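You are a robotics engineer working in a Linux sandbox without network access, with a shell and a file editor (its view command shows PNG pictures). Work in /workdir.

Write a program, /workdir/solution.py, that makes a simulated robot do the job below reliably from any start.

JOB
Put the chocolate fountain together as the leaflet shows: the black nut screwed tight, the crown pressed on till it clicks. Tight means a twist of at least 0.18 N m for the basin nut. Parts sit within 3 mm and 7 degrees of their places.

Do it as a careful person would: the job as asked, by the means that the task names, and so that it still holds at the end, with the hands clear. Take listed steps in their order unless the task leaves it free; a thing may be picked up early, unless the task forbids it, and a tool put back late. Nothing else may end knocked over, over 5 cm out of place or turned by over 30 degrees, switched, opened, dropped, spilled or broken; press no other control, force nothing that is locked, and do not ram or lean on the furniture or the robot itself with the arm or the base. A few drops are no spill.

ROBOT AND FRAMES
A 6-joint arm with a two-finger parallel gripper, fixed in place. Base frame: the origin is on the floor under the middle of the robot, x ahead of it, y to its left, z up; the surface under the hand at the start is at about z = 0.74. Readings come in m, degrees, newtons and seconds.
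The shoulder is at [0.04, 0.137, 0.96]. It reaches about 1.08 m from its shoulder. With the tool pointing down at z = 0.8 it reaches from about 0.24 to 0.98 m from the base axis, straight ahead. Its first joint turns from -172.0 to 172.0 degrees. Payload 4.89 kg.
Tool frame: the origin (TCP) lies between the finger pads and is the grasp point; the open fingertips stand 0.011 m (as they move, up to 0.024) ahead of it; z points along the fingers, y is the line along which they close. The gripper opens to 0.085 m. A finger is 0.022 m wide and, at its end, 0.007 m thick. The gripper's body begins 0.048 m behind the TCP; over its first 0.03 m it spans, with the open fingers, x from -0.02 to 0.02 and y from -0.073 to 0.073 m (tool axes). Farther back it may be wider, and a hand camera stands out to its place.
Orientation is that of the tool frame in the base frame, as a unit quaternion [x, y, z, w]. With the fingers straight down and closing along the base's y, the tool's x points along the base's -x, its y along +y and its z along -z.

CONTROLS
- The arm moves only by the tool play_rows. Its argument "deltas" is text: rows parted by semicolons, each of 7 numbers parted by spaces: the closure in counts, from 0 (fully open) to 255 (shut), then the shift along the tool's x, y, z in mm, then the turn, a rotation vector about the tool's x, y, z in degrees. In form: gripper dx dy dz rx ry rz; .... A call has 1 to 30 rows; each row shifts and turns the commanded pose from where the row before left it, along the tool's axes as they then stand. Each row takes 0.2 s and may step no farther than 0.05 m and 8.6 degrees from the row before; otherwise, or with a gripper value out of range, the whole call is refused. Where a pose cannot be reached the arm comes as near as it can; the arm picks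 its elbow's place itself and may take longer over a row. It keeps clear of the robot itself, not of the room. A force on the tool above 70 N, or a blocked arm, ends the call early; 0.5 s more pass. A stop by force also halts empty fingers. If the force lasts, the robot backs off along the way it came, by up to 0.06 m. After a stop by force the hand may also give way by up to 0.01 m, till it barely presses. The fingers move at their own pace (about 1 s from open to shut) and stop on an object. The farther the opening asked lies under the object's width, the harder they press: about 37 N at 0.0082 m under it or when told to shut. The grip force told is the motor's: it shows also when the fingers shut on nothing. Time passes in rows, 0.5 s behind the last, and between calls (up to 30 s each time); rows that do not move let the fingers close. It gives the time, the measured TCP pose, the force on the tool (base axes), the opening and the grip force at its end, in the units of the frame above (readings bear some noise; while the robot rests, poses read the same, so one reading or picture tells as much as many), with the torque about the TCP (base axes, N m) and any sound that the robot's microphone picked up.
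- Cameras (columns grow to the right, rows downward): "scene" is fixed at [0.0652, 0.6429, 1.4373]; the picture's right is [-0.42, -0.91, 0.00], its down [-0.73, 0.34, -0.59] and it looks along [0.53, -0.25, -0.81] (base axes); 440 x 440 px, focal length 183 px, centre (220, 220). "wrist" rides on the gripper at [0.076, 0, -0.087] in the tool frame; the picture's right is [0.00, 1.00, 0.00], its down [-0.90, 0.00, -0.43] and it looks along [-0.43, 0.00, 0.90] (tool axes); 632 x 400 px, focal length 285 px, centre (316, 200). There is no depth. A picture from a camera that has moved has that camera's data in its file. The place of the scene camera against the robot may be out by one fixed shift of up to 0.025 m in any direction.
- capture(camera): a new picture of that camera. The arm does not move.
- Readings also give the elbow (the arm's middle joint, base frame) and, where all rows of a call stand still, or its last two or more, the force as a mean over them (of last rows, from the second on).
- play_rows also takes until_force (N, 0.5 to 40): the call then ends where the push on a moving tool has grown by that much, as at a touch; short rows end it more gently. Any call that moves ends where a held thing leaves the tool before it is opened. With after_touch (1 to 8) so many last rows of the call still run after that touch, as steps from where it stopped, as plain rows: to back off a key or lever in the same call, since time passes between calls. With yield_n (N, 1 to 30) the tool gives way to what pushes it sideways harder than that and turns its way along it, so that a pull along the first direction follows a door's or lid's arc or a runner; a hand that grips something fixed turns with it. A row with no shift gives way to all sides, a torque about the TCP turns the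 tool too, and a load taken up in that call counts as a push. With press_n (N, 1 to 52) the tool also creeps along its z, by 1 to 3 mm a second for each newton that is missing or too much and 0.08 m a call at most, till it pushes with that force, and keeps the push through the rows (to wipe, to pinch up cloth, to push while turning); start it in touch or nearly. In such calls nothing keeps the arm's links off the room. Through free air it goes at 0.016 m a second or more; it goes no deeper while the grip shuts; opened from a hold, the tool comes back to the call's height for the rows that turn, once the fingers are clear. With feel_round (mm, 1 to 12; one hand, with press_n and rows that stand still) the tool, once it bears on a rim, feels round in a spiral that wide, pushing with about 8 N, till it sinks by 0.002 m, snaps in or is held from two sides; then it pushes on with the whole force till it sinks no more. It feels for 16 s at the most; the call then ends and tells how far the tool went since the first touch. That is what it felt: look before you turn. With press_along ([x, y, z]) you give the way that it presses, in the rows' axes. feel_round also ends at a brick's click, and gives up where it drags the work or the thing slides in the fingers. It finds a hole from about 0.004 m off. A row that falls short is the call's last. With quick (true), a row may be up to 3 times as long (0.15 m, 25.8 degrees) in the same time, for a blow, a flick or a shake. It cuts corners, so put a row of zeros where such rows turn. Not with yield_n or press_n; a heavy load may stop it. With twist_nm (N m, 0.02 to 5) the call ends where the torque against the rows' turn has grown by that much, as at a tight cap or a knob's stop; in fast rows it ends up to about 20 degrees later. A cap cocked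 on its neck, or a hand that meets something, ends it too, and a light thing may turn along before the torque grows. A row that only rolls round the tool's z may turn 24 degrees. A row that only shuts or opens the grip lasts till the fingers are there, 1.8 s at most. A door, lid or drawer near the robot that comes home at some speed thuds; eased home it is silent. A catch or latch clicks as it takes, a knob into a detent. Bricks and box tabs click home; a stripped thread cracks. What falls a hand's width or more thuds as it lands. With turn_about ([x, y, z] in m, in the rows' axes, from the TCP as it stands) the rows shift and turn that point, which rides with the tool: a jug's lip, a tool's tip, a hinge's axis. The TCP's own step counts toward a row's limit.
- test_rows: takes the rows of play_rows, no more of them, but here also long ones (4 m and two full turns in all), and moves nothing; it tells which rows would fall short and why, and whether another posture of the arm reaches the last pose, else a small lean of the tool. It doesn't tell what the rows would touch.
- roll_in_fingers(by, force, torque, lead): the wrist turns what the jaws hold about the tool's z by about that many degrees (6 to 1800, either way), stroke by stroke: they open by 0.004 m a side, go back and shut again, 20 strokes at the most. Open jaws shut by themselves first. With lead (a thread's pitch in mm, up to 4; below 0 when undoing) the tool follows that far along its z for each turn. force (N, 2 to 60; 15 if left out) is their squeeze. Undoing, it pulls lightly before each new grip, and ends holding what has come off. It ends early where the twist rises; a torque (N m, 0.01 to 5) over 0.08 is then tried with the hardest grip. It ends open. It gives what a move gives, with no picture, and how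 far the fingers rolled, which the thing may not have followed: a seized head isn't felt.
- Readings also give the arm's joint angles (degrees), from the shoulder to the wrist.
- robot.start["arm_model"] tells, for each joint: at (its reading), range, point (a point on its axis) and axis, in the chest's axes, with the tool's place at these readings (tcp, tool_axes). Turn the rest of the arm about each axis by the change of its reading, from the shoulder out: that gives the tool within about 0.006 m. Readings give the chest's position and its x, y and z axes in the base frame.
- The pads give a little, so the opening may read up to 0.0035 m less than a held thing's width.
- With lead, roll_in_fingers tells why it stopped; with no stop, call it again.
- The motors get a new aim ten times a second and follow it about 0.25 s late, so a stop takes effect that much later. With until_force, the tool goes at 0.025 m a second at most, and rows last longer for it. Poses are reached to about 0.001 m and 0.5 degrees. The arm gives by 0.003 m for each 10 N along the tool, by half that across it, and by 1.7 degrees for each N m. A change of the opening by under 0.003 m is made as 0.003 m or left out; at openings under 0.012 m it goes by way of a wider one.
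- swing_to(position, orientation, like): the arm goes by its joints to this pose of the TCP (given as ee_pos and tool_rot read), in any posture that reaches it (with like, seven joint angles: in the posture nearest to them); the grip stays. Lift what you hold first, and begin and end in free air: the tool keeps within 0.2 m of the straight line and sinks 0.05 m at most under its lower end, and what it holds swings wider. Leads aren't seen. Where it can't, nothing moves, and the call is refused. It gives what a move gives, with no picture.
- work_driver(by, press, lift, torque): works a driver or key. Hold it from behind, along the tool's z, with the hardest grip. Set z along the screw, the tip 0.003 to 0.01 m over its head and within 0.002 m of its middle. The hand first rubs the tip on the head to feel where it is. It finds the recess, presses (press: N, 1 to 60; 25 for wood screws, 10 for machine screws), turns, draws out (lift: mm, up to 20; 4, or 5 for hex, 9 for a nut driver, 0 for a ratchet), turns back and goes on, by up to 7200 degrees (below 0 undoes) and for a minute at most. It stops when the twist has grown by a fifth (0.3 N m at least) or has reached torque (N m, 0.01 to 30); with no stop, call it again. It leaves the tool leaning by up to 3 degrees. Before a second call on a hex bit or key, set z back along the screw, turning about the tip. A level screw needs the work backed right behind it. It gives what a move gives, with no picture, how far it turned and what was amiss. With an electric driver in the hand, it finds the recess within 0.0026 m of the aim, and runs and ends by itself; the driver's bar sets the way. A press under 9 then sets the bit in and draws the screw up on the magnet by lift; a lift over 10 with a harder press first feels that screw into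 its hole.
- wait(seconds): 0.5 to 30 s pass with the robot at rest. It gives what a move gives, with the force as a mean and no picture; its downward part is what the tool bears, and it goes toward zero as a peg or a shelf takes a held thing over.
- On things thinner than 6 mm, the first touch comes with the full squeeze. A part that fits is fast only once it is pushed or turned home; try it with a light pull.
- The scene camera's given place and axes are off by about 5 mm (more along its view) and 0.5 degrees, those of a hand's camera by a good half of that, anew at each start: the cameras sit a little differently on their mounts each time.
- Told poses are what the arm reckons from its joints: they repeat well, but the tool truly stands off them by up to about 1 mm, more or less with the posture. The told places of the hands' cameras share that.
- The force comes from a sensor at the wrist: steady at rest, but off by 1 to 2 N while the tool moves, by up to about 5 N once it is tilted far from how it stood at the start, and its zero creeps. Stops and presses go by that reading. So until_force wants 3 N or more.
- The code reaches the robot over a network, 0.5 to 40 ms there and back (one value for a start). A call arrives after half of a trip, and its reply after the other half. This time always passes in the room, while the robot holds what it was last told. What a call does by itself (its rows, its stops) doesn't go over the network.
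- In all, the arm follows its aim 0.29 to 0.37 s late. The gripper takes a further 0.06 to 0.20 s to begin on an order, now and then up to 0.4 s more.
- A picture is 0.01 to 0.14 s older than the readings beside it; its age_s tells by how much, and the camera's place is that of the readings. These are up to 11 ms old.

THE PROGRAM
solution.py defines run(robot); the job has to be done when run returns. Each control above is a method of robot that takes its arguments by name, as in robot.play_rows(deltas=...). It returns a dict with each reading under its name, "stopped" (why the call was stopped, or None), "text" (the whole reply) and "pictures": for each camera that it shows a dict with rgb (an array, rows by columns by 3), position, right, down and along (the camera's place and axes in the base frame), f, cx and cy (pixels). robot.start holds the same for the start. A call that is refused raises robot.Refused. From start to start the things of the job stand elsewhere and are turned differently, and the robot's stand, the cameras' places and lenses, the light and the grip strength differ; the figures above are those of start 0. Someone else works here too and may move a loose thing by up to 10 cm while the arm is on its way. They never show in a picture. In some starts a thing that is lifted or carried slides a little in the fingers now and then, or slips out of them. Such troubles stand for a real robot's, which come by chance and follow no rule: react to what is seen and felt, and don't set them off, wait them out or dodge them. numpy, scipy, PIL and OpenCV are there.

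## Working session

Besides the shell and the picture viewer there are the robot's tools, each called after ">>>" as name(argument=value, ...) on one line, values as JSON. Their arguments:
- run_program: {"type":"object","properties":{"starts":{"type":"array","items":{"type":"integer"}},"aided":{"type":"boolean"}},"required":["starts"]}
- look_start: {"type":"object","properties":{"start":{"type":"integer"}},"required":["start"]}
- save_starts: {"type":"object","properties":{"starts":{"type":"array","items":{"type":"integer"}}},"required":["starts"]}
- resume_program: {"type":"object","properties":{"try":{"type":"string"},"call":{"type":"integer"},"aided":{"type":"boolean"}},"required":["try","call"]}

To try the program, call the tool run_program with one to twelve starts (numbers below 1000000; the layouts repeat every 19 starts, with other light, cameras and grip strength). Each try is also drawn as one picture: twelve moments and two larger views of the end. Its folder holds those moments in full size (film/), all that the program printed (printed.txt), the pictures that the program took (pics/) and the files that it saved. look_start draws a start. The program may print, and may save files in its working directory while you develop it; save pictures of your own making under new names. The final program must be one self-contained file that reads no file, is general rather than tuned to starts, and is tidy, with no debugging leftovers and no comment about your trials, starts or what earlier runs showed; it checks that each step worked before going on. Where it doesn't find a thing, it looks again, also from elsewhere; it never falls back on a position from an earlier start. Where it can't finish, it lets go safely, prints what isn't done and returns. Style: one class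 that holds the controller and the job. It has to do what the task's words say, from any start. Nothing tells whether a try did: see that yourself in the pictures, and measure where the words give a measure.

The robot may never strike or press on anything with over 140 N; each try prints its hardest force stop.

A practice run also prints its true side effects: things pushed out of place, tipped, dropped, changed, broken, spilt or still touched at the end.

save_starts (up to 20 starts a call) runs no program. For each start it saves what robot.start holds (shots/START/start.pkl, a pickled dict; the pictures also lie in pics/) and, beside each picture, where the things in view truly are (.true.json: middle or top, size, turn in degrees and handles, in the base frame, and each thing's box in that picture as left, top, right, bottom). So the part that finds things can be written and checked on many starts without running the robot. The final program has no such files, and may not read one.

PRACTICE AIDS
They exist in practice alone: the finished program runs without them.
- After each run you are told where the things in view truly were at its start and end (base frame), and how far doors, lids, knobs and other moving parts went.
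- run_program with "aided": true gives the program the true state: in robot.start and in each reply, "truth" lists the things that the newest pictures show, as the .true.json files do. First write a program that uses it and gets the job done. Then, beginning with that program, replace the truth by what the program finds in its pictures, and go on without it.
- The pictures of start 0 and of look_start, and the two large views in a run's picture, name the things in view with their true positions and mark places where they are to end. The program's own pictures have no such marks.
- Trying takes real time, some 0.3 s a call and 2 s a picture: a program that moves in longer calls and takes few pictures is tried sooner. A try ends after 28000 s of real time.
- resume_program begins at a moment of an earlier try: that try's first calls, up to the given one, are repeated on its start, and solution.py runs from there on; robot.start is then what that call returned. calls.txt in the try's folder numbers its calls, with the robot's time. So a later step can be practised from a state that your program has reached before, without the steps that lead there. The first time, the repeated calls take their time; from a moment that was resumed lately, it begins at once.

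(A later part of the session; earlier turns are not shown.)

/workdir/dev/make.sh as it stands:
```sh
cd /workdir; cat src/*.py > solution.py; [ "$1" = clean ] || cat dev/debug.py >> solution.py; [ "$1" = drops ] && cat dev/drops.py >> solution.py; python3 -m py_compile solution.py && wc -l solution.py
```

```bash
cd /workdir && cat src/c_head.py src/c_plan.py
```

```text
# ---------------------------------------------------------------- the job

SPARE_OPENING, RELEASE_OPENING = 0.02, 0.014
HOVER = 0.015
TRAVEL_ROOM = 0.03
SURVEY_HEIGHT = 0.35
SURE, FAINT = 0.42, 0.25
TOUCH = 5


class FountainBuilder:
    """Drives the robot and keeps what it knows of the table: a body for each thing that it has seen."""

    def __init__(self, robot):
        self.robot = robot
        self.arm = read_arm(robot.start)
        self.table = TABLE
        self.things = {}
        self.fixtures = []
        self.vacated = []
        self.held = None
        self.lost = False
        self.nut_down = False
        self.done = []
        self.sounds = []
        self.closure = 0
        self.view = None
        self.note(robot.start)
        self.mount = np.linalg.inv(self.pose) @ told_camera(robot.start['pictures']['wrist'])

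    # ------------------------------------------------------------ moving

    def note(self, reply):
        self.reading = reply
        self.pose = pose_of(reply['ee_pos'], Rotation.from_quat(reply['tool_rot']).as_matrix())
        self.opening = min(reply['finger_gap'], FULL_OPENING)
        self.sounds.append(str(reply.get('heard')))
        if self.held and (self.opening < 2 * MM or 'left the tool' in str(reply.get('stopped'))):
            part, self.held = moved(self.held, self.pose), None
            self.things[part.name], self.lost = part, True
            raise RuntimeError(f'the {part.name} slipped out of the fingers')
        return reply

    def play(self, poses, **options):
        """Runs through the poses, a row for each, and tells why it was stopped, if it was."""
        rows = []
        for before, after in zip([self.pose, *poses], poses):
            step = np.linalg.inv(before) @ after
            numbers = [*step[:3, 3] / MM, *Rotation.from_matrix(step[:3, :3]).as_rotvec(degrees=True)]
            rows.append(f'{self.closure} ' + ' '.join(f'{number:.3f}' for number in numbers))
        for first in range(0, len(rows), 30):
            if self.note(self.robot.play_rows(deltas='; '.join(rows[first:first + 30]), **options))['stopped']:
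                break
        return self.reading['stopped']

    def line(self, goal, pace=0.02, **options):
        shift = goal[:3, 3] - self.pose[:3, 3]
        spin = Rotation.from_matrix(goal[:3, :3] @ self.pose[:3, :3].T).as_rotvec()
        count = int(max(np.linalg.norm(shift) / pace, np.linalg.norm(spin) / 0.1)) + 1
        part = np.r_[np.arange(1, count + 1) / count, 1][:, None]
        return self.play(pose_of(self.pose[:3, 3] + part * shift, turn(part * spin) @ self.pose[:3, :3]), **options)

    def rise(self, by, pace=0.02):
        self.line(shifted(self.pose, by * UP), pace)

    def set_fingers(self, opening):
        self.closure = int(round(255 * (1 - np.clip(opening / FULL_OPENING, 0, 1))))
        self.play([self.pose] * 2)

    def travel(self, goal):
        stopped = self.play([*self.route(goal), goal])
        if stopped:
            raise RuntimeError(f'stopped on the way: {stopped}')

    def route(self, goal):
        """Poses that lead to the goal with room to spare: short, and low where a part is carried."""
        start, end = polar_state(self.arm, self.pose), polar_state(self.arm, goal)
        chance = np.random.default_rng(0)
        ways = [[start, end]]
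        for height in self.table + np.arange(0.07, 0.56, 0.04):
            for radius in (1.1, 0.9, 0.8, 0.7, 0.55):
                lifted = [np.r_[min(s[0], radius), s[1], max(s[2], height), s[3:]] for s in (start, end)]
                ways.append([start, *lifted, end])
        for share, rise in grid((0.4, 0.55, 0.7, 0.85), (0, 0.03, 0.06)):
            via = start + share * (end - start)
            via[2] = start[2] + rise
            ways.append([start, np.r_[start[:2], via[2], start[3:]], via, end])
        for _ in range(300):
            vias = [start + (end - start) * chance.uniform(low, low + 0.4, 6) for low in (-0.1, 0.7)]
            for via, near in zip(vias, (start, end)):
                via[:4] += chance.normal([-0.03, 0, 0.08, 0], [0.08, 0.12, 0.08, 0.3])
                via[4:] = near[4:]
            ways.append([start, *vias, end])

        def cost(a, b):
            drop = (a[2] + b[2]) / 2 - self.table if self.held else 0
            return span(a, b) + 10 * drop * math.hypot(b[0] - a[0], a[0] * (b[1] - a[1]))

        ways.sort(key=lambda way: sum(map(cost, way, way[1:])))
        at_ends = self.room(np.array([self.pose, goal]), self.opening, self.held)
        for wanted in (TRAVEL_ROOM, TRAVEL_ROOM / 3):
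            for way in ways:
                states = np.concatenate([np.linspace(a, b, 2 * int(span(a, b) / 0.028 + 1) + 1)[1:]
                                         for a, b in zip(way, way[1:]) if span(a, b) > 1e-6] or [[end, end]])
                poses = polar_poses(self.arm, states)
                away = [np.linalg.norm(poses[:, :3, 3] - pose[:3, 3], axis=1) for pose in (self.pose, goal)]
                needed = np.minimum.reduce([np.full(len(poses), wanted)]
                                           + [max(room, -0.01) - 3 * MM + 0.15 * d for room, d in zip(at_ends, away)])
                if all((self.room(poses[first::4], self.opening, self.held) > needed[first::4]).all()
                       for first in (0, 2, 1, 3) if first < len(poses)):
                    return poses[1::2]
        raise RuntimeError('no free way for the arm')

    # ------------------------------------------------------------ planning

    def coaxial(self, part):
        """The other things that stand on the same axis as this upright part."""
        return [body for body in self.things.values()
                if body.name != part.name and apart(body, part) < 0.02 and max(tilt_of(body), tilt_of(part)) < 30]

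    def stack(self, name):
        """The thing with all that stands on its axis, the lowest first."""
        return sorted([self.things[name], *self.coaxial(self.things[name])], key=lambda body: foot_of(body)[2])

    def room(self, poses, opening, held=None, fingered=(), without=()):
        """How far hand, arm and held part stay from everything at each pose; -1 where the arm can't go.

        The fingers' ends and the held part may be at the `fingered` things, and close to the table if some are named.
        """
        joints, balls = solve_arm(self.arm, poses)
        possible = np.all((joints > self.arm.limits[:, 0]) & (joints < self.arm.limits[:, 1]), axis=-1)
        result = np.full(possible.shape, -1.0)
        if not possible.any():
            return result
        local, ends = hand_points(round(opening, 3))
        hand = carried(poses[possible], local)
        groups = {'ends': (hand[:, ends], 0), 'hand': (hand[:, ~ends], 0), 'arm': (balls[possible], LINK_RADIUS)}
        if held:
            groups['held'] = (carried(poses[possible] @ held.pose, skin_of(held.name)), 0)
        bodies = [body for body in self.things.values() if body.name not in without]
        bodies += [Body('knob', body.pose) for body in bodies if body.name == 'base']
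        least = np.full(len(hand), 0.05)
        for kind, (points, radius) in groups.items():
            at_work = fingered and kind in ('ends', 'held')
            gaps = [distance_to(fixture, points) for fixture in self.fixtures]
            gaps.append(np.where(points[..., 2] > self.table - MM, 1, -1) if at_work else points[..., 2] - self.table)
            if kind != 'arm':
                gaps.append(np.linalg.norm((points - self.arm.shoulder)[..., :2], axis=-1) - 0.22)
            for gap in gaps:
                least = np.minimum(least, gap.min(-1) - radius)
            middle = points.mean(1)
            extent = np.linalg.norm(points - middle[:, None], axis=-1).max() + radius + 0.05
            for body in bodies:
                near = distance_to(body, middle) < extent
                if near.any() and not (at_work and body.name in fingered):
                    least[near] = np.minimum(least[near], distance_to(body, points[near]).min(-1) - radius)
        result[possible] = least
        return result

    def best_pose(self, part, poses, height, opening, least, held=None):
        """The best of these poses of the hand at a part that goes up or down by `height`: (merit, pose) or None."""
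        fingered = [part.name] + [body.name for body in self.coaxial(part)]
        rises = np.linspace(0, height, int(height / 0.03) + 2)[:, None] * UP
        room = self.room(shifted(poses[:, None], rises), opening, held, fingered, without=[part.name]).min(1)
        joints = np.nan_to_num(solve_arm(self.arm, poses)[0])
        strain = np.abs(joints[:, 5]) / 4 + 0.3 * np.abs(joints[:, 4] - np.pi / 2) + np.maximum(joints[:, 2] - 2.3, 0)
        merit = np.minimum(room / 0.004, 2 + np.minimum(room, 0.025) / 0.012) - strain - 8 * np.abs(poses[:, 2, 1])
        best = np.argmax(np.where(room > least, merit, -np.inf))
        return (merit[best], poses[best]) if room[best] > least else None

    def lift_for(self, part):
        """How far a part has to go up to be free of what it stands in or on."""
        tops = [on_axis(body, size_of(body.name)[1])[2] for body in self.coaxial(part)]
        return max([0.04] + [top + HOVER - foot_of(part)[2] for top in tops])

    def seated(self, name):
        """The part as it is to sit on the fountain."""
        height = NUT_HOME if name == 'nut' and self.nut_down else STEPS[name].seat
        return Body(name, pose_of(foot_of(self.things['base']) + height * UP))

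    def plan_pick(self, part, grasp):
        return self.best_pose(part, part.pose @ spins(48) @ grasp, self.lift_for(part),
                              STEPS[part.name].width + SPARE_OPENING, 1.5 * MM)

    def plan_fit(self, name, grasp, least=4 * MM):
        step, part = STEPS[name], self.seated(name)
        return self.best_pose(part, part.pose @ spins(48) @ grasp, step.entry + HOVER - step.seat,
                              step.width + RELEASE_OPENING, least)

    def plan_set_down(self):
        """The hand's pose that leaves the held part just over a free spot, as upright as it can be."""
        name, step = self.held.name, STEPS[self.held.name]
        grasp = np.linalg.inv(self.held.pose)
        radius, height = size_of(name)
        places = [*self.vacated, foot_of(self.things['base'])]
        spots = [np.r_[(a + b)[:2] / 2, self.table + 4 * MM] for i, a in enumerate(self.vacated) for b in places[i:]]
        choices = [[at_rest(name, side * math.radians(tilt) * unit(grasp[:3, 1] * [1, 1, 0]), spot)
                    for spot in spots for side in {-1 if tilt else 1, 1}]
                   for tilt in (step.rests if height > 3 * radius else (0, 20, 35, 48, 57, 65, 90))]
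        if name == 'auger':
            choices.insert(0, [Body(name, pose_of(foot_of(self.things['stand']) + AUGER_FOOT * UP))])
        for parts in choices:
            plans = []
            for part in parts:
                if [body.name for body in self.coaxial(part)] in ([], ['stand'] * (name == 'auger')):
                    middle = pose_of(middle_of(part))
                    poses = middle @ spins(24) @ np.linalg.inv(middle) @ part.pose @ grasp
                    plans.append(self.best_pose(part, poses, self.lift_for(part), step.width + SPARE_OPENING, 4 * MM, self.held))
            if any(plans):
                return max(filter(None, plans), key=lambda plan: plan[0] - 4 * abs(polar_state(self.arm, plan[1])[0] - 0.65))[1]
        raise RuntimeError(f'no place to set the {name} down')

    def choose_grasp(self, name):
        """The hand's pose at the part; if it can be, for a grasp that also serves at the fountain."""
        options = []
        for grasp in grasps_for(name):
            pick = self.plan_pick(self.things[name], grasp.pose)
            if pick:
                fit = self.plan_fit(name, grasp.pose) or (-20,)
                options.append((min(pick[0], fit[0]) + 0.3 * max(pick[0], fit[0]) - grasp.cost, pick[1]))
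        if not options:
            raise RuntimeError(f'no room to take the {name}')
        return max(options, key=lambda option: option[0])[1]

    def aligned(self, pose, foot):
        """The pose nearest to this one in which the held part stands upright over `foot`."""
        axes = (pose @ self.held.pose)[:3, :3]
        return pose_of(foot, turn(swing(axes[:, 2], UP)) @ axes) @ np.linalg.inv(self.held.pose)

    def viewpoint(self, pose, bodies):
        """A free pose near this one, turned alike, from which the camera tells well where the bodies stand."""
        steps = np.linspace(-0.12, 0.12, 7)
        shifts = grid(steps, steps, [-0.1, -0.04, 0, 0.04, 0.09])
        poses = shifted(pose, shifts)
        wanted = np.clip(self.room(pose[None], self.opening, self.held)[0] - MM, 0, TRAVEL_ROOM / 2)
        free = self.room(poses, self.opening, self.held) >= wanted
        best = 0, pose
        for candidate, distance in zip(poses[free], np.linalg.norm(shifts[free], axis=1)):
            view = self.view._replace(camera=candidate @ np.linalg.inv(self.view.tool) @ self.view.camera,
                                      tool=candidate, opening=self.opening)
            points, _, normals = visible_edges(view, bodies, self.sights([view], bodies)[0][1], spacing=12)
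            depths = np.linalg.norm(points - view.camera[:3, 3], axis=1, keepdims=True)
            rates = pixel_rates(view, points, normals)[:, :2] * np.minimum(depths / 0.12, 1) ** 3
            merit = np.linalg.eigvalsh(rates.T @ rates)[0] * math.exp(-distance / 0.08)
            if merit > best[0]:
                best = merit, candidate
        return best[1]
```

```bash
cd /workdir && cat src/d_look.py
```

```text
    # ------------------------------------------------------------ looking

    def look(self):
        picture = self.robot.capture(camera='wrist')['pictures']['wrist']
        self.view = make_view(picture, self.pose, self.opening, self.mount)
        return self.view

    def look_down(self, radius, bearing, height=SURVEY_HEIGHT, heading=0, lean=0):
        """Takes a view from this place, or from the nearest one on the same bearing where the arm has room."""
        radii = radius + np.array(sorted(np.arange(-15, 16), key=abs)) * 0.02
        poses = polar_poses(self.arm, grid(radii, bearing, self.table + height, heading, 0, lean))
        free = self.room(poses, self.opening, self.held) > TRAVEL_ROOM / 2
        if free.any():
            self.travel(poses[np.argmax(free)])
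        return self.look()

    def polar_place(self, body):
        offset = foot_of(body) - self.arm.shoulder
        return math.hypot(*offset[:2]), math.atan2(offset[1], offset[0])

    def sights(self, views, bodies):
        """The views, each with all that could hide these bodies in it."""
        names = [body.name for body in bodies]
        others = [body for body in self.things.values() if body.name not in names]
        held = [self.held] if self.held and self.held.name not in names else []
        return [(view, others + [moved(body, view.tool) for body in held]) for view in views]

    def guesses(self, name):
        """The ways in which a thing may stand or lie, each as a stack."""
        if name not in STEPS or name in self.done:
            return [self.stack(name)]
        guesses = [[at_rest(name, [0, math.radians(tilt), 0], self.table * UP)] for tilt in STEPS[name].rests]
        if name == 'auger':
            stand = self.things['stand']
            guesses.append([stand, Body(name, pose_of(foot_of(stand) + AUGER_FOOT * UP))])
        return guesses

    def locate(self, guesses, views, middle, reach, count=8):
        """Looks for each of the stacks in the views, and takes note of the one that fits best, if any does."""
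        fits = []
        for stack in guesses:
            sights = self.sights(views, stack)
            for found in candidates(stack, views, middle, reach, count):
                if self.has_place(found):
                    fits.append(slide_to_fit(sights, found, 5 * MM * (10 < tilt_of(found[0]) < 170)))
        best = max((fit for fit in fits if fit.count > 40), default=Fit(0, 0, []), key=lambda fit: fit.share)
        if best.share > SURE:
            self.things.update((body.name, body) for body in best.bodies)
        return best.share > SURE

    def has_place(self, stack):
        """Whether nothing else is known to be where the stack is."""
        names, radius = [body.name for body in stack], size_of(stack[0].name)[0]
        return (all(apart(stack[0], other) > 0.7 * (radius + size_of(other.name)[0])
                    for other in self.things.values() if other.name not in names)
                and all(distance_to(fixture, middle_of(stack[0])) > 0 for fixture in self.fixtures))

    def calibrated(self, views):
        """Corrects the camera's mount by the things that the views show, and gives the views as they then are."""
        change, bodies = calibrate(views, list(self.things.values()))
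        self.things = {body.name: body for body in bodies}
        self.mount, self.table = self.mount @ change, foot_of(self.things['base'])[2]
        return [view._replace(camera=view.camera @ change) for view in views]

    def survey(self):
        """Finds the base, tunes the camera on it, and then finds the parts and what stands behind them."""
        ahead = polar_state(self.arm, self.pose)[1]
        for swept in np.radians([0, 30, -30, 60, -60, 90, -90, 15, -15, 45, -45]):
            view = self.look_down(0.5, ahead + swept)
            if self.locate([[Body('base', pose_of(self.table * UP))]], [view], self.pose[:3, 3], 0.5):
                break
        else:
            raise RuntimeError('the base is nowhere to be seen')
        radius, bearing = self.polar_place(self.things['base'])
        fan = [(0.48, 38), (0.48, 12), (0.48, -15), (0.76, -15), (0.76, 12), (0.76, 38)]
        views = [self.look_down(out, bearing + math.radians(aside)) for out, aside in fan]
        self.locate([[self.things['base']]], views, foot_of(self.things['base']), 0.15)
        radius, bearing = self.polar_place(self.things['base'])
        views += [self.look_down(radius, bearing, 0.22, heading) for heading in np.radians([-100, 0, 100])]
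        views.append(self.look_down(radius - 0.2, bearing, 0.22, lean=math.radians(35)))
        views = self.calibrated(views)
        further = [(0.86, 0), (0.86, -22), (0.86, 25), (0.62, -35), (0.38, -10), (0.38, 25), (0.62, 55), (0.62, 25)]
        while not self.find_parts(views):
            if not further:
                raise RuntimeError('not all the parts are to be seen')
            out, aside = further.pop(0)
            views.append(self.look_down(out, bearing + math.radians(aside), SURVEY_HEIGHT - 0.03))
        views = self.calibrated(views)
        self.things['auger'] = Body('auger', pose_of(foot_of(self.things['stand']) + AUGER_FOOT * UP))
        self.fixtures = find_leaflets(self.sights(views, []), self.table)
        if self.fixtures:
            nearest = min(self.fixtures, key=lambda leaflet: distance_to(leaflet, foot_of(self.things['base'])))
            wall = Body('wall', nearest.pose @ pose_of([0, 0.19, 0]))
            if all(distance_to(wall, foot_of(body)) > 0.05 for body in self.things.values()):
                self.fixtures.append(wall)

    def find_parts(self, views):
        names = ('basin', 'large tier', 'tower', 'medium tier', 'stand', 'crown', 'small tier', 'nut')
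        for name in names:
            for chosen in (views, views[-1:]):
                if name not in self.things:
                    self.locate([[Body(name, pose_of(self.table * UP))]], chosen, foot_of(self.things['base']), 0.6, 20)
        return all(name in self.things for name in names)

    def follow(self, name):
        """Brings a thing's place up to date by the newest view, and tells whether that shows it."""
        stack = self.stack(name)
        if abs(bottom_of(stack[0]) - self.table) < 4 * MM:
            stack = [moved(body, pose_of((self.table - bottom_of(stack[0])) * UP)) for body in stack]
        sights = self.sights([self.view], stack)
        fit = max((slide_to_fit(sights, stack, reach) for reach in (0, 4 * MM)), key=lambda fit: fit.share)
        if fit.share < SURE:
            return self.locate(self.guesses(name), [self.view], middle_of(stack[0]), 0.14) or fit.share > FAINT
        self.things.update((body.name, body) for body in fit.bodies)
        return True

    def watch_others(self, name):
        """Follows up any other thing that the newest view should show and doesn't."""
        for other in sorted({self.stack(other)[-1].name for other in self.things} - {self.stack(name)[-1].name}):
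            stack = self.stack(other)
            share, count = support(self.sights([self.view], stack), stack)
            steep = unit(self.view.camera[:3, 3] - foot_of(stack[0]))[2] > 0.6
            if steep and count > 50 and share < 0.12:
                self.follow(other)

    def search(self, name):
        """Looks for a thing from above: first round its last place, then over the whole table."""
        radius, bearing = self.polar_place(self.things[name])
        ahead = self.polar_place(self.things['base'])[1]
        places = [(radius - 0.08, bearing), (radius - 0.18, bearing + 0.15), (radius, bearing - 0.15)]
        places += [(out, ahead + aside) for out in (0.76, 0.48) for aside in (-0.3, 0.15, 0.6)]
        for out, aside in places:
            self.look_down(out, aside, SURVEY_HEIGHT + 0.1 * bool(self.held))
            self.watch_others(name)
            if self.locate(self.guesses(name), [self.view], self.pose[:3, 3], 0.35):
                return
        raise RuntimeError(f'the {name} is nowhere to be seen')

    def whereabouts(self, name):
        """Looks at a thing anew, and tells whether it is 'there', has 'moved', is 'gone' or is 'hidden'."""
        before, stack = self.things[name], self.stack(name)
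        self.look()
        if self.held:
            self.measure_grip()
        if support(self.sights([self.view], stack), stack)[1] < 30:
            return 'hidden'
        seen = self.follow(name)
        self.watch_others(name)
        return 'gone' if not seen else 'there' if astray(before, self.things[name]) < 6 * MM else 'moved'

    def confirm(self, name, pose):
        """Goes near the pose to look at a thing, and tells whether it is where it was. If not, finds it again."""
        before = self.things[name]
        self.travel(self.viewpoint(pose, self.stack(name)))
        if self.whereabouts(name) in ('gone', 'hidden'):
            self.search(name)
        return astray(before, self.things[name]) < 6 * MM

    def measure_grip(self):
        """Finds in the newest view how the part sits in the fingers, and tells how well that fits."""
        part = moved(self.held, self.pose)
        sights = self.sights([self.view], [part])
        pinch, axis = carried(self.pose, (fingertip(self.opening) - 8 * MM) * UP)[0], part.pose[:3, 2]
        across = unit(np.cross(self.pose[:3, 1], axis))
        steps, starts = np.linspace(-1, 1, 13), [[part]]
        if part.name == 'basin':
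            spread = [3 * MM, 2 * MM, 3 * MM, 0.1, 0.1, 0.1]
            twists = grid(6 * MM * steps[::2], 0, 6 * MM * steps[::2], 0.25 * steps, 0.25 * steps, 0)
        else:
            pinch = foot_of(part) + axis * (axis @ (pinch - foot_of(part)))
            spread = [3 * MM, 0.5 * MM, 3 * MM, 0.01, 0.05, 0.3]
            twists = grid(12 * MM * steps, 0, 12 * MM * steps, 0, 0.2 * steps, 0)
        if part.name == 'auger':
            starts = [[part, Body('flights', pose)] for pose in part.pose @ spins(8)]
        if support(sights, starts[0])[1] < 60:
            return 0
        frame = pose_of(pinch, np.column_stack([across, np.cross(axis, across), axis]))
        best = -1, part
        for scale in (0, 1, 2.5):
            for start in starts if scale <= 1 or best[0] < 0.5 else ():
                fit = refine(sights, best_twist(sights, start, scale * twists, 1 + scale, frame) if scale else start, spread, frame)
                best = max(best, (support(sights, fit)[0] - 0.05 * scale, fit[0]), key=lambda pair: pair[0])
        if best[0] > SURE - 0.05:
            self.held = moved(best[1], np.linalg.inv(self.pose))
        return best[0]

    def measure_seat(self, name):
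        """Looks how a part that was let go sits on the fountain, and tells whether it is in its place."""
        self.things[name] = self.seated(name)
        self.travel(self.viewpoint(self.pose, [self.things[name]]))
        if self.whereabouts('base') in ('gone', 'hidden'):
            self.search('base')
        home = self.seated(name)
        sights = self.sights([self.view], [home])
        start = best_twist(sights, [home], grid(0, 0, np.arange(-7, 40) * MM, 0, 0, 0), 1.5)
        part, = refine(sights, start, [0.7 * MM, 0.7 * MM, 3 * MM, 0.03, 0.03, 0])
        self.lost = support(sights, [part])[0] < 0.3
        if self.lost or np.linalg.norm(foot_of(part) - foot_of(home)) > 3.5 * MM or tilt_of(part) > 5:
            self.things[name] = part
            return False
        return True
```

```bash
cd /workdir && cat src/e_job.py; cat dev/drops.py; cat dev/debug.py
```

```text
    # ------------------------------------------------------------ handling the parts

    def pick(self, name):
        """Takes a part from where it is and lifts it clear."""
        step = STEPS[name]
        for _ in range(6):
            grasp = shifted(self.choose_grasp(name), -on_axis(self.things[name], step.tips))
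            lift = self.lift_for(self.things[name])

            def over(height):
                return shifted(grasp, on_axis(self.things[name], step.tips) + height * UP)

            self.set_fingers(step.width + SPARE_OPENING)
            if not self.confirm(name, over(lift)):
                continue
            self.travel(over(lift))
            if self.whereabouts(name) in ('moved', 'gone'):
                continue
            if not self.line(over(0.015), 0.005, until_force=TOUCH):
                self.line(over(0), 0.004, until_force=TOUCH)
            if self.whereabouts(name) == 'there' and np.linalg.norm((self.pose - over(0))[:3, 3]) < 6 * MM:
                self.line(over(0), 0.004, until_force=TOUCH)
                self.set_fingers(0)
                if abs(self.opening - step.width) < 4 * MM:
                    part = self.things.pop(name)
                    self.held = moved(part, np.linalg.inv(self.pose))
                    self.vacated.append(middle_of(part))
                    self.rise(lift, 0.01)
                    return
                self.set_fingers(step.width + SPARE_OPENING)
            self.rise(lift)
        raise RuntimeError(f'the {name} could not be taken')

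    def release(self):
        """Opens the fingers and lifts the hand off the part."""
        part, self.held = moved(self.held, self.pose), None
        self.things[part.name] = part
        self.set_fingers(STEPS[part.name].width + RELEASE_OPENING)
        self.rise(self.lift_for(part))

    def set_down(self):
        """Puts the held part down again, to be taken anew."""
        pose = self.plan_set_down()
        part = moved(self.held, pose)
        self.travel(shifted(pose, self.lift_for(part) * UP))
        self.line(shifted(pose, -8 * MM * UP), 0.004, until_force=TOUCH)
        self.release()
        self.lost = tilt_of(part) > 5

    def put_on(self, name):
        """Carries the held part to the fountain and lowers it into its place; tells whether it is there."""
        step = STEPS[name]
        for _ in range(6):
            fit = self.plan_fit(name, np.linalg.inv(self.held.pose), least=MM)
            if not fit:
                return False
            hover = shifted(fit[1], (step.entry + HOVER - step.seat) * UP)
            if not self.confirm('base', hover):
                continue
            self.travel(self.aligned(hover, foot_of(self.things['base']) + (step.entry + HOVER) * UP))
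            if self.whereabouts('base') in ('moved', 'gone'):
                continue
            if self.lower(name):
                return True
            self.rise(max(hover[2, 3] - self.pose[2, 3], 0.01), 0.01)
        return False

    def lower(self, name):
        """Lowers the held part by feel. Where it catches, it is eased and tried again, away from what pushed it."""
        step, aside = STEPS[name], np.zeros(3)

        def down_to(height, pace):
            goal = self.aligned(self.pose, foot_of(self.things['base']) + aside + height * UP)
            return self.line(goal, pace, until_force=TOUCH)

        for _ in range(4):
            free = np.array(self.reading['force'])
            now = foot_of(moved(self.held, self.pose))[2] - foot_of(self.things['base'])[2]
            stages = [height for height in (step.entry + 3 * MM, step.seat + 0.04) if step.seat < height < now - 5 * MM]
            touched = any(down_to(height, 0.005) for height in sorted(stages, reverse=True)) or down_to(step.seat - 5 * MM, 0.003)
            push = (self.reading['force'] - free) * [1, 1, 0]
            state = self.whereabouts('base')
            part = moved(self.held, self.pose)
            high = foot_of(part)[2] - foot_of(self.things['base'])[2] - step.seat
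            if state == 'moved' or apart(part, self.things['base']) > 5 * MM or high < -3.5 * MM or tilt_of(part) > 8:
                return False
            if high < (4 if name == 'crown' else 2.5) * MM:
                return True
            if touched:
                self.rise(4 * MM, 0.004)
                aside = aside + 0.8 * MM * push / max(np.linalg.norm(push), 1)
        return high < step.entry - step.seat - 0.01

    def press_crown(self, since):
        """Presses the held crown down till it clicks, and tells whether it did."""
        for _ in range(3):
            if self.clicked(since):
                break
            self.line(shifted(self.pose, -4 * MM * UP), MM, until_force=12)
        return self.clicked(since)

    def clicked(self, since):
        return any('snap' in sound or 'click' in sound for sound in self.sounds[since:])

    def tighten(self):
        """Screws the nut down from above, then tries its twist."""
        width, grasp = STEPS['nut'].width, grasps_for('nut')[0].pose
        for _ in range(4):
            fit = self.plan_fit('nut', grasp, least=MM)
            if not fit:
                break
            relative = shifted(fit[1], -foot_of(self.things['base']))
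            self.set_fingers(width + RELEASE_OPENING)
            if not self.confirm('base', shifted(fit[1], 0.04 * UP)):
                continue
            self.travel(shifted(relative, foot_of(self.things['base']) + 0.03 * UP))
            self.line(shifted(relative, foot_of(self.things['base']) + 0.5 * MM * UP), 0.004, until_force=TOUCH)
            tight = self.whereabouts('base') != 'moved' and self.screw_down() and self.twist_holds()
            self.set_fingers(width + RELEASE_OPENING)
            self.rise(0.04)
            self.nut_down = self.nut_down or tight
            if self.measure_seat('nut') and tight:
                return
        raise RuntimeError('the nut could not be screwed tight')

    def screw_down(self):
        lowest = self.pose[2, 3] - (foot_of(self.things['nut']) - foot_of(self.things['base']))[2] + NUT_HOME - MM
        for _ in range(4):
            lead = NUT_PITCH if self.pose[2, 3] > lowest else 0.01
            if self.note(self.robot.roll_in_fingers(by=720, lead=lead, torque=NUT_TWIST))['stopped']:
                return True
        return False

    def twist_holds(self):
        """Turns the gripped nut on slowly, and tells whether it bears the twist asked for."""
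        self.rise(MM)
        self.set_fingers(0)
        turns = [self.pose @ pose_of(axes=turn(math.radians(angle) * UP)) for angle in range(1, 26)]
        return abs(self.opening - STEPS['nut'].width) < 4 * MM and bool(self.play(turns, twist_nm=0.2))

    # ------------------------------------------------------------ the whole

    def install(self, name):
        for _ in range(14):
            try:
                if self.lost:
                    self.find_lost(name)
                if not self.held:
                    self.pick(name)
                since = len(self.sounds)
                if not self.put_on(name):
                    self.set_down()
                    continue
                fast = name != 'crown' or self.press_crown(since)
                self.release()
                if self.measure_seat(name) and fast:
                    return
            except RuntimeError as trouble:
                print(f'Trouble: {trouble}.')
        raise RuntimeError(f'the {name} would not go on')

    def find_lost(self, name):
        self.set_fingers(STEPS[name].width + SPARE_OPENING)
        self.rise(0.04)
        self.things[name] = moved(self.things[name], pose_of((self.table - bottom_of(self.things[name])) * UP))
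        self.search(name)
        self.lost = False

    def build(self):
        try:
            self.survey()
            for name in STEPS:
                self.install(name)
                if name == 'nut':
                    self.tighten()
                self.done.append(name)
                print(f'The {name} is in place.')
        except (RuntimeError, self.robot.Refused) as trouble:
            print(f'Giving up: {trouble}. Not done: {", ".join(name for name in STEPS if name not in self.done)}.')
        self.withdraw()

    def withdraw(self):
        """Lets go of what is held, at rest, and takes the hand up out of the way."""
        try:
            if self.held:
                self.set_down()
            radius, bearing = polar_state(self.arm, self.pose)[:2]
            self.travel(polar_poses(self.arm, np.array([[min(radius, 0.5), bearing, self.table + 0.4, 0, 0, 0]]))[0])
        except (RuntimeError, self.robot.Refused) as trouble:
            print(f'The hand stays where it is: {trouble}.')


def run(robot):
    FountainBuilder(robot).build()


FORCE={'nut':(50,90),'tower':(15,40),'auger':(0,10),'small tier':(30,70),'crown':(50,100)}
class Drop(Dbg):
    forced=()
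    def put_on(s,name):
        if name in FORCE and name not in s.forced:
            s.forced+=(name,); R=np.random.default_rng(int(s.mount[0,3]*1e7)+len(s.forced)); part=moved(s.held,s.pose)
            for k in range(3000):
                way=unit((foot_of(s.things['base'])-foot_of(part))*[1,1,0])
                spot=np.r_[middle_of(part)[:2],s.table+R.uniform(.02,.05)+.06*(name=='auger')]+way*R.uniform(0,.1)+R.normal(0,.015,3)*[1,1,0]
                t=math.radians(R.uniform(*FORCE[name]))*(1-k/4000)
                p=at_rest(name,t*level(R.uniform(0,7)),spot); pose=p.pose@spins(24)[R.integers(24)]@np.linalg.inv(s.held.pose)
                if s.room(pose[None],s.opening,s.held)[0]>.012 and np.linalg.norm(Rotation.from_matrix(pose[:3,:3]@s.pose[:3,:3].T).as_rotvec())<2: break
            s.travel(pose); part=moved(s.held,s.pose); s.held=None; s.set_fingers(STEPS[name].width+.02); s.play([s.pose]*5)
            s.things[name]=part; s.lost=True; say('FORCED DROP',name,'tilt %.0f'%tilt_of(part),'c%d'%s.robot.n)
            raise RuntimeError('forced '+name)
        return super().put_on(name)
def run(robot):
    b=Drop(Proxy(robot))
    try: b.build()
    except Exception: traceback.print_exc(file=LOG); LOG.flush(); raise
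    say('END c%d t%.0f'%(b.robot.n,b.reading['clock']),b.done)


import pickle, time, traceback
LOG=open('log.txt','w'); np.set_printoptions(suppress=True,linewidth=200)
SHORT={'fountain base':'base','fountain basin':'basin','large fountain tier':'large tier','medium fountain tier':'medium tier','small fountain tier':'small tier','basin nut':'nut','fountain tower':'tower','fountain crown':'crown','white auger':'auger','auger stand':'stand'}
def say(*a): print(*a,file=LOG,flush=True)
class Proxy:
    def __init__(s,r): s.r=r; s.n=0; s.start=r.start; s.Refused=r.Refused
    def __getattr__(s,k):
        def f(**kw): s.n+=1; s.last=getattr(s.r,k)(**kw); return s.last
        return f
class Dbg(FountainBuilder):
    T={}; shots=0; depth=0
    def note(s,r):
        for t in r.get('truth') or []:
            if t['name'] in SHORT: s.T[SHORT[t['name']]]=t
        if r.get('stopped') or r.get('heard'): say('  '*s.depth+'  ! c%d'%s.robot.n,str(r.get('stopped'))[:70],r.get('heard') or '','F',r['force'],'Tz',r['ft_torque'][2],'gap',r['finger_gap'])
        return super().note(r)
    def look(s):
        prior=s.held; v=super().look(); s.shots+=1; r=s.robot.last
        for t in r.get('truth') or []:
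            if t['name'] in SHORT: s.T[SHORT[t['name']]]=t
        pickle.dump(dict(pic=r['pictures']['wrist'],T=dict(s.T),pose=s.pose,opening=s.opening,held=s.held and tuple(s.held),things={k:b.pose for k,b in s.things.items()},fixtures=[tuple(b) for b in s.fixtures],mount=s.mount,table=s.table,call=s.robot.n,done=list(s.done),nut_down=s.nut_down,vacated=list(s.vacated)),open(f'p{s.shots:03d}.pkl','wb'))
        return v
    def measure_grip(s):
        old=s.held; r=super().measure_grip(); d=np.linalg.inv(old.pose)@s.held.pose
        s.grip='g%.2f d%.1f a%.1f'%(r,np.linalg.norm((s.held.pose-old.pose)[:3]@[0,0,STEPS[old.name].tips,1])*1e3,np.degrees(np.arccos(min(1,d[2,2])))); return r
    def err(s,b):
        t=s.T.get(b.name)
        if not t: return ''
        c=foot_of(b)+b.pose[:3,2]*size_of(b.name)[1]/2+(-0.003*level(math.radians(t['yaw']+90)) if b.name=='base' else 0)
        return 'err%s tilt %.0f/%s'%(((c-t['centre'])*1e3).round(1),tilt_of(b),t['tilt'])
def wrap_(name,info):
    def f(s,*a,**k):
        t=time.process_time()
        if info is None: say('  '*s.depth+name,*[x for x in a if isinstance(x,str)],'c%d t%.0f'%(s.robot.n,s.reading['clock']))
        s.depth+=1
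        try: r=getattr(FountainBuilder,name)(s,*a,**k)
        except Exception as e: say('  '*s.depth+'EXC',name,repr(e)); raise
        finally: s.depth-=1
        if info: 
            m=info(s,r,*a)
            if m is not None: say('  '*s.depth+name,m,'(%.1fs)'%(time.process_time()-t) if time.process_time()-t>3 else '')
        elif r is not None: say('  '*s.depth+' ->',r)
        return r
    setattr(Dbg,name,f)
def sup(s,bs): return '%.2f/%d'%support(s.sights([s.view],bs),bs)
def hand(s):
    if not s.held: return ''
    p=moved(s.held,s.pose); return '| %s rel%s %s'%(s.grip,((foot_of(p)-foot_of(s.seated(p.name)))*1e3).round(1),s.err(p))
for n in 'install pick put_on lower set_down tighten screw_down twist_holds press_crown find_lost search withdraw'.split(): wrap_(n,None)
wrap_('survey',lambda s,r:'p%d mount %s table %.4f fixtures %d '%(s.shots,(s.mount[:3,3]*1e3).round(1),s.table,len(s.fixtures))+' '.join(k[:3]+s.err(b)[3:].split(' tilt')[0] for k,b in s.things.items()))
wrap_('whereabouts',lambda s,r,n:'p%d %s %s %s %s %s'%(s.shots,n,r,sup(s,s.stack(n)),s.err(s.things[n]).split(' tilt')[0],hand(s)))
wrap_('measure_seat',lambda s,r,n:'%s %s %s lost %s %s'%(n,r,sup(s,[s.things[n]]),s.lost,s.err(s.things[n])))
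wrap_('choose_grasp',lambda s,r,n:'lean %.0f'%np.degrees(np.arctan2(-r[:3,0]@s.things[n].pose[:3,2],-r[:3,2]@s.things[n].pose[:3,2])))
wrap_('locate',lambda s,r,g,*a:'p%d %s %s %s'%(s.shots,g[-1][-1].name,r,s.err(s.things[g[-1][-1].name]) if r else '') if s.fixtures else None)
wrap_('viewpoint',lambda s,r,p,b:None)
def run(robot):
    b=Dbg(Proxy(robot))
    try: b.build()
    except Exception: traceback.print_exc(file=LOG); LOG.flush(); raise
    say('END c%d t%.0f'%(b.robot.n,b.reading['clock']),b.done)
```

```bash
cd /workdir && export OMP_NUM_THREADS=1 && bash dev/make.sh && cat dev/odd.py dev/lg.sh dev/show.py dev/off.py dev/sub.py
```

```text
1501 solution.py
import sys,re,glob
import numpy as np
for run in sorted(sum([glob.glob(f'/workdir/runs/{a}*') for a in sys.argv[1:]],[])):
    out=[];cur='';lines=open(run+'/log.txt').read().split('\n');touch=0
    for l in lines:
        s=re.sub('the force on the tool changed by as much as was ask[ed]*','touch',re.sub(r' +',' ',l.strip())).replace('whereabouts','w').replace('stopped in row','row')
        if s.startswith('install'): cur=s[8:].split(' c')[0]
        if s.startswith('lower'): touch=0
        odd=False
        if s.startswith('!'):
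            if 'touch' in s: touch+=1; odd=touch>1 and not (cur=='crown') or 'thud' in s
            else: odd=not('twist at the wrist rose' in s or 'torque grew' in s or "snap" in s)
        elif s.startswith('w '):
            g=re.search(r'g([\d.]+) d([\d.]+) a([\d.]+)',s)
            errs=[np.abs(np.array(e.split(),float)).max() for e in re.findall(r'err\[([^\]]*)\]',s)]
            odd=(' there ' not in s and not(cur=='auger' and 'hidden' in s)) or (errs and max(errs)>3.4) or (g and (0<float(g[1])<.45 or float(g[2])>(2.5 if cur!='basin' else 7) or float(g[3])>3.5))
            m=re.search(r' ([\d.]+)/(\d+)',s)
            odd=odd or (float(m[1])<.42 and 'hidden' not in s)
        elif s.startswith('measure_seat'): odd='True' not in s.split('lost')[0] or float(re.search(r' ([\d.]+)/',s)[1])<(.4 if cur!='auger' else .33)
        elif s.startswith(('EXC','locate','search','set_down','find_lost','-> False','Traceback')): odd=True
        if odd: out.append(f' [{cur[:5]}] '+s[:165])
    print(run.split('/')[-1],lines[-2][:16],lines[-2].count(',')+1); print('\n'.join(out))
sed -e 's/the force on the tool changed by as much as was ask[ed]*/touch/' -e 's/whereabouts/w/' -e 's/stopped in row/row/' -e 's/^\( *\)\1/\1/' -e 's/  */ /2g' /workdir/runs/$1/log.txt | cut -c1-170
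exec(open('/workdir/dev/vis.py').read())
# usage: show.py RUN N[:thing] ...   (draws held + stack of thing)
run=sys.argv[1]; ims=[]
for a in sys.argv[2:]:
    n,_,name=a.partition(':'); name=name or 'base'
    d=pickle.load(open(f'/workdir/runs/{run}/p{int(n):03d}.pkl','rb'))
    v=make_view(d['pic'],d['pose'],d['opening'],d['mount'])
    T={k:Body(k,p) for k,p in d['things'].items()}
    b=[moved(Body(*d['held']),d['pose'])] if d['held'] else []
    ref=[T[k] for k in T if k.startswith(name)]
    st=[x for x in T.values() if ref and apart(x,ref[0])<0.02]
    im=draw(v,(b+st) if name!='none' else [],[x for x in T.values() if x.name not in [y.name for y in st]],sc=2)
    im=cv2.resize(im,None,fx=.75,fy=.75,interpolation=cv2.INTER_AREA)
    cv2.putText(im,a,(10,30),0,1,(255,255,0),2); ims.append(im)
sheet(ims,2)
import sys,pickle,time,glob,os
exec(''.join(open(f).read() for f in sorted(glob.glob('/workdir/src/*.py'))))
np.set_printoptions(suppress=True,precision=3,linewidth=200)
def state(run,n):
    d=pickle.load(open(f'/workdir/runs/{run}/p{int(n):03d}.pkl','rb'))
    b=FountainBuilder.__new__(FountainBuilder)
    b.arm=read_arm(pickle.load(open('/workdir/shots/%d/start.pkl'%(int(run.split('start')[1])%19),'rb')))
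    b.mount,b.table,b.pose,b.opening,b.done,b.nut_down,b.vacated=(d[k] for k in 'mount table pose opening done nut_down vacated'.split())
    b.things={k:Body(k,p) for k,p in d['things'].items()}; b.fixtures=[Body(*f) for f in d['fixtures']]
    b.held=d['held'] and Body(*d['held']); b.view=make_view(d['pic'],b.pose,b.opening,b.mount); b.T=d['T']; b.lost=False
    return b
def err(b,name):
    p=b.things[name]; t=b.T[name]; return 'err %s tilt %.0f/%s'%(((middle_of(p)-t['centre'])*1e3).round(1),tilt_of(p),t['tilt'])
def sub(f,a,b,c=1):
    f='/workdir/'+f; s=open(f).read(); assert s.count(a)>=1,(f,a); open(f,'w').write(s.replace(a,b,c))
def redef(f,name,new):
    """replace a def (function or method) by new text"""
    import re
    f='/workdir/'+f; L=open(f).read().split('\n')
    i=next(k for k,l in enumerate(L) if re.match(r'\s*def '+name+r'\(',l)); ind=len(L[i])-len(L[i].lstrip())
    j=i+1
    while j<len(L) and (not L[j].strip() or len(L[j])-len(L[j].lstrip())>ind): j+=1
    while not L[j-1].strip(): j-=1
    if not new:
        while j<len(L)-1 and not L[j].strip(): j+=1
    open(f,'w').write('\n'.join(L[:i]+(new.strip('\n').split('\n') if new else [])+L[j:]))
```

>>> run_program(starts=[10,16,17,18], aided=true)

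```text
start 10: the program ran to its end; ended at 2554 s after 1100 calls; force stops 0; side effects: none; picture: runs/019_start10/film.png
truly, at the start (base frame, m): fountain base middle [0.376, 0.485, 0.788], turned 11.0 degrees; fountain basin middle [0.152, 0.427, 0.761], turned 132.0 degrees; fountain tower middle [0.107, 0.695, 0.819], turned -55.0 degrees; large fountain tier middle [0.636, 0.484, 0.761], turned 14.0 degrees; medium fountain tier middle [0.474, 0.672, 0.758], turned -114.0 degrees; small fountain tier middle [0.334, 0.634, 0.756], turned -75.0 degrees; basin nut middle [0.506, 0.541, 0.746], turned -110.0 degrees; fountain crown middle [0.23, 0.619, 0.756], turned 122.0 degrees; pink box left lid wing middle [-0.189, 0.487, 0.741], turned to 0.0 degrees (shut 90.0, open 0.0); pink box lid flap middle [-0.09, 0.39, 0.741], turned to 0.0 degrees (shut 90.0, open 0.0); pink box lid middle [-0.192, 0.39, 0.741], turned to 0.0 degrees (shut 90.0, open 0.0)
truly, at the end (base frame, m): fountain base middle [0.375, 0.485, 0.788], turned 7.0 degrees; fountain basin middle [0.375, 0.488, 0.836], turned 100.0 degrees; fountain tower middle [0.376, 0.487, 0.897], turned -89.0 degrees; white auger middle [0.263, 0.362, 0.751], turned 65.0 degrees; large fountain tier middle [0.636, 0.484, 0.761], turned 14.0 degrees; medium fountain tier middle [0.474, 0.672, 0.758], turned -114.0 degrees; small fountain tier middle [0.334, 0.634, 0.756], turned -75.0 degrees; fountain crown middle [0.23, 0.619, 0.756], turned 122.0 degrees
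truly, parts that move: pink box left lid wing turns from 90 (shut) to 0 (open) degrees: 0 at the start, 0 to 0 on the way, 0 at the end; pink box lid flap turns from 90 (shut) to 0 (open) degrees: 0 at the start, 0 to 0 on the way, 0 at the end; pink box lid turns from 90 (shut) to 0 (open) degrees: 0 at the start, 0 to 0 on the way, 0 at the end; pink box right lid wing turns from 90 (shut) to 0 (open) degrees: 0 at the start, 0 to 0 on the way, 0 at the end; pink box left back ear turns from 90 (shut) to 0 (open) degrees: 0 at the start, 0 to 0 on the way, 0 at the end; pink box back wall turns from 90 (shut) to 0 (open) degrees: -0 at the start, -0 to -0 on the way, -0 at the end; pink box right back ear turns from 90 (shut) to 0 (open) degrees: 0 at the start, 0 to 0 on the way, 0 at the end; pink box left side turns from 90 (shut) to 0 (open) degrees: 0 at the start, 0 to 0 on the way, 0 at the end
The basin is in place.
The nut is in place.
The tower is in place.
Trouble: the auger could not be taken.
Trouble: the auger could not be taken.
Trouble: the auger could not be taken.
Trouble: the auger could not be taken.
Trouble: the auger could not be taken.
Trouble: the auger could not be taken.
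Trouble: the auger could not be taken.
Trouble: the auger could not be taken.
Trouble: the auger could not be taken.
Trouble: the auger could not be taken.
Trouble: the auger could not be taken.
Trouble: the auger could not be taken.
Giving up: the auger would not go on. Not done: auger, large tier, medium tier, small tier, crown.

start 16: the program ran to its end; ended at 475 s after 212 calls; force stops 0; side effects: none; picture: runs/019_start16/film.png
truly, at the start (base frame, m): fountain base middle [0.395, 0.657, 0.788], turned -1.0 degrees; fountain basin middle [0.125, 0.629, 0.761], turned -115.0 degrees; fountain tower middle [0.236, 0.814, 0.819], turned 37.0 degrees; white auger middle [0.667, 0.784, 0.835], turned -99.0 degrees; large fountain tier middle [0.571, 0.451, 0.761], turned 15.0 degrees; medium fountain tier middle [0.561, 0.667, 0.758], turned -167.0 degrees; small fountain tier middle [0.517, 0.797, 0.756], turned -76.0 degrees; basin nut middle [0.687, 0.689, 0.746], turned 89.0 degrees; fountain crown middle [0.066, 0.833, 0.756], turned 37.0 degrees
truly, at the end (base frame, m): fountain base middle [0.395, 0.656, 0.788], turned -7.0 degrees; fountain basin middle [0.395, 0.659, 0.836], turned -148.0 degrees; fountain tower middle [0.396, 0.659, 0.897], turned 22.0 degrees; white auger middle [0.395, 0.659, 0.908], turned -91.0 degrees; large fountain tier middle [0.396, 0.659, 0.869], turned 37.0 degrees; medium fountain tier middle [0.395, 0.659, 0.908], turned 148.0 degrees; small fountain tier middle [0.396, 0.659, 0.942], turned -163.0 degrees; fountain crown middle [0.36, 0.866, 0.756], turned 24.0 degrees
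truly, parts that move: pink box lid flap turns from 90 (shut) to 0 (open) degrees: 0 at the start, 0 to 0 on the way, 0 at the end; pink box lid turns from 90 (shut) to 0 (open) degrees: 0 at the start, 0 to 0 on the way, 0 at the end; pink box right lid wing turns from 90 (shut) to 0 (open) degrees: 0 at the start, 0 to 0 on the way, 0 at the end; pink box left lid wing turns from 90 (shut) to 0 (open) degrees: 0 at the start, 0 to 0 on the way, 0 at the end; pink box back wall turns from 90 (shut) to 0 (open) degrees: -0 at the start, -0 to -0 on the way, -0 at the end; pink box right back ear turns from 90 (shut) to 0 (open) degrees: 0 at the start, 0 to 0 on the way, 0 at the end; pink box left back ear turns from 90 (shut) to 0 (open) degrees: 0 at the start, 0 to 0 on the way, 0 at the end
The basin is in place.
The nut is in place.
The tower is in place.
The auger is in place.
The large tier is in place.
The medium tier is in place.
The small tier is in place.
Trouble: the crown slipped out of the fingers.
Trouble: no room to take the crown.
Trouble: no room to take the crown.
Trouble: no room to take the crown.
Trouble: no room to take the crown.
Trouble: no room to take the crown.
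Trouble: no room to take the crown.
Trouble: no room to take the crown.
Trouble: no room to take the crown.
Trouble: no room to take the crown.
Trouble: no room to take the crown.
Trouble: no room to take the crown.
Trouble: no room to take the crown.
Trouble: no room to take the crown.
Giving up: the crown would not go on. Not done: crown.

start 17: the program ran to its end; ended at 518 s after 226 calls; force stops 0; side effects: none; picture: runs/019_start17/film.png
truly, at the start (base frame, m): fountain base middle [0.384, 0.444, 0.788], turned 23.0 degrees; fountain basin middle [0.156, 0.539, 0.761], turned 176.0 degrees; fountain tower middle [0.264, 0.708, 0.819], turned -89.0 degrees; white auger middle [0.668, 0.71, 0.835], turned -117.0 degrees; large fountain tier middle [0.633, 0.577, 0.761], turned 91.0 degrees; medium fountain tier middle [0.493, 0.663, 0.758], turned -90.0 degrees; small fountain tier middle [0.351, 0.612, 0.756], turned -16.0 degrees; basin nut middle [0.571, 0.467, 0.746], turned 156.0 degrees; fountain crown middle [0.053, 0.776, 0.756], turned 160.0 degrees; pink box lid flap middle [-0.09, 0.39, 0.741], turned to 0.0 degrees (shut 90.0, open 0.0)
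truly, at the end (base frame, m): fountain base middle [0.384, 0.444, 0.788], turned 19.0 degrees; fountain basin middle [0.383, 0.446, 0.836], turned 144.0 degrees; fountain tower middle [0.384, 0.446, 0.897], turned -111.0 degrees; white auger middle [0.383, 0.446, 0.908], turned -117.0 degrees; large fountain tier middle [0.384, 0.447, 0.869], turned 46.0 degrees; medium fountain tier middle [0.384, 0.446, 0.908], turned 179.0 degrees; small fountain tier middle [0.384, 0.446, 0.943], turned 82.0 degrees; fountain crown middle [0.384, 0.446, 0.982], turned 115.0 degrees
truly, parts that move: pink box lid flap turns from 90 (shut) to 0 (open) degrees: 0 at the start, 0 to 0 on the way, 0 at the end; pink box left lid wing turns from 90 (shut) to 0 (open) degrees: 0 at the start, 0 to 0 on the way, 0 at the end; pink box lid turns from 90 (shut) to 0 (open) degrees: 0 at the start, 0 to 0 on the way, 0 at the end; pink box right lid wing turns from 90 (shut) to 0 (open) degrees: 0 at the start, 0 to 0 on the way, 0 at the end; pink box left back ear turns from 90 (shut) to 0 (open) degrees: 0 at the start, 0 to 0 on the way, 0 at the end; pink box back wall turns from 90 (shut) to 0 (open) degrees: -0 at the start, -0 to -0 on the way, -0 at the end
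The basin is in place.
The nut is in place.
The tower is in place.
The auger is in place.
The large tier is in place.
The medium tier is in place.
The small tier is in place.
The crown is in place.

start 18: the program ran to its end; ended at 501 s after 219 calls; force stops 0; side effects: none; picture: runs/019_start18/film.png
truly, at the start (base frame, m): fountain base middle [0.307, 0.449, 0.788], turned 14.0 degrees; fountain basin middle [0.065, 0.559, 0.761], turned -101.0 degrees; fountain tower middle [0.041, 0.72, 0.819], turned 0.0 degrees; white auger middle [0.62, 0.673, 0.835], turned -118.0 degrees; large fountain tier middle [0.593, 0.451, 0.761], turned 119.0 degrees; medium fountain tier middle [0.488, 0.636, 0.758], turned -115.0 degrees; small fountain tier middle [0.266, 0.668, 0.756], turned -84.0 degrees; basin nut middle [0.442, 0.477, 0.746], turned -123.0 degrees; fountain crown middle [0.143, 0.731, 0.756], turned -96.0 degrees
truly, at the end (base frame, m): fountain base middle [0.307, 0.449, 0.788], turned 11.0 degrees; fountain basin middle [0.307, 0.452, 0.836], turned -133.0 degrees; white auger middle [0.307, 0.452, 0.908], turned -118.0 degrees; large fountain tier middle [0.307, 0.452, 0.869], turned 111.0 degrees; medium fountain tier middle [0.307, 0.452, 0.908], turned -175.0 degrees; small fountain tier middle [0.307, 0.452, 0.943], turned -24.0 degrees; fountain crown middle [0.307, 0.452, 0.982], turned -125.0 degrees
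truly, parts that move: pink box lid flap turns from 90 (shut) to 0 (open) degrees: 0 at the start, 0 to 0 on the way, 0 at the end; pink box left lid wing turns from 90 (shut) to 0 (open) degrees: 0 at the start, 0 to 0 on the way, 0 at the end; pink box lid turns from 90 (shut) to 0 (open) degrees: 0 at the start, 0 to 0 on the way, 0 at the end; pink box right lid wing turns from 90 (shut) to 0 (open) degrees: 0 at the start, 0 to 0 on the way, 0 at the end; pink box back wall turns from 90 (shut) to 0 (open) degrees: -0 at the start, -0 to -0 on the way, -0 at the end; pink box right back ear turns from 90 (shut) to 0 (open) degrees: 0 at the start, 0 to 0 on the way, 0 at the end
The basin is in place.
The nut is in place.
The tower is in place.
The auger is in place.
The large tier is in place.
The medium tier is in place.
The small tier is in place.
The crown is in place.
```

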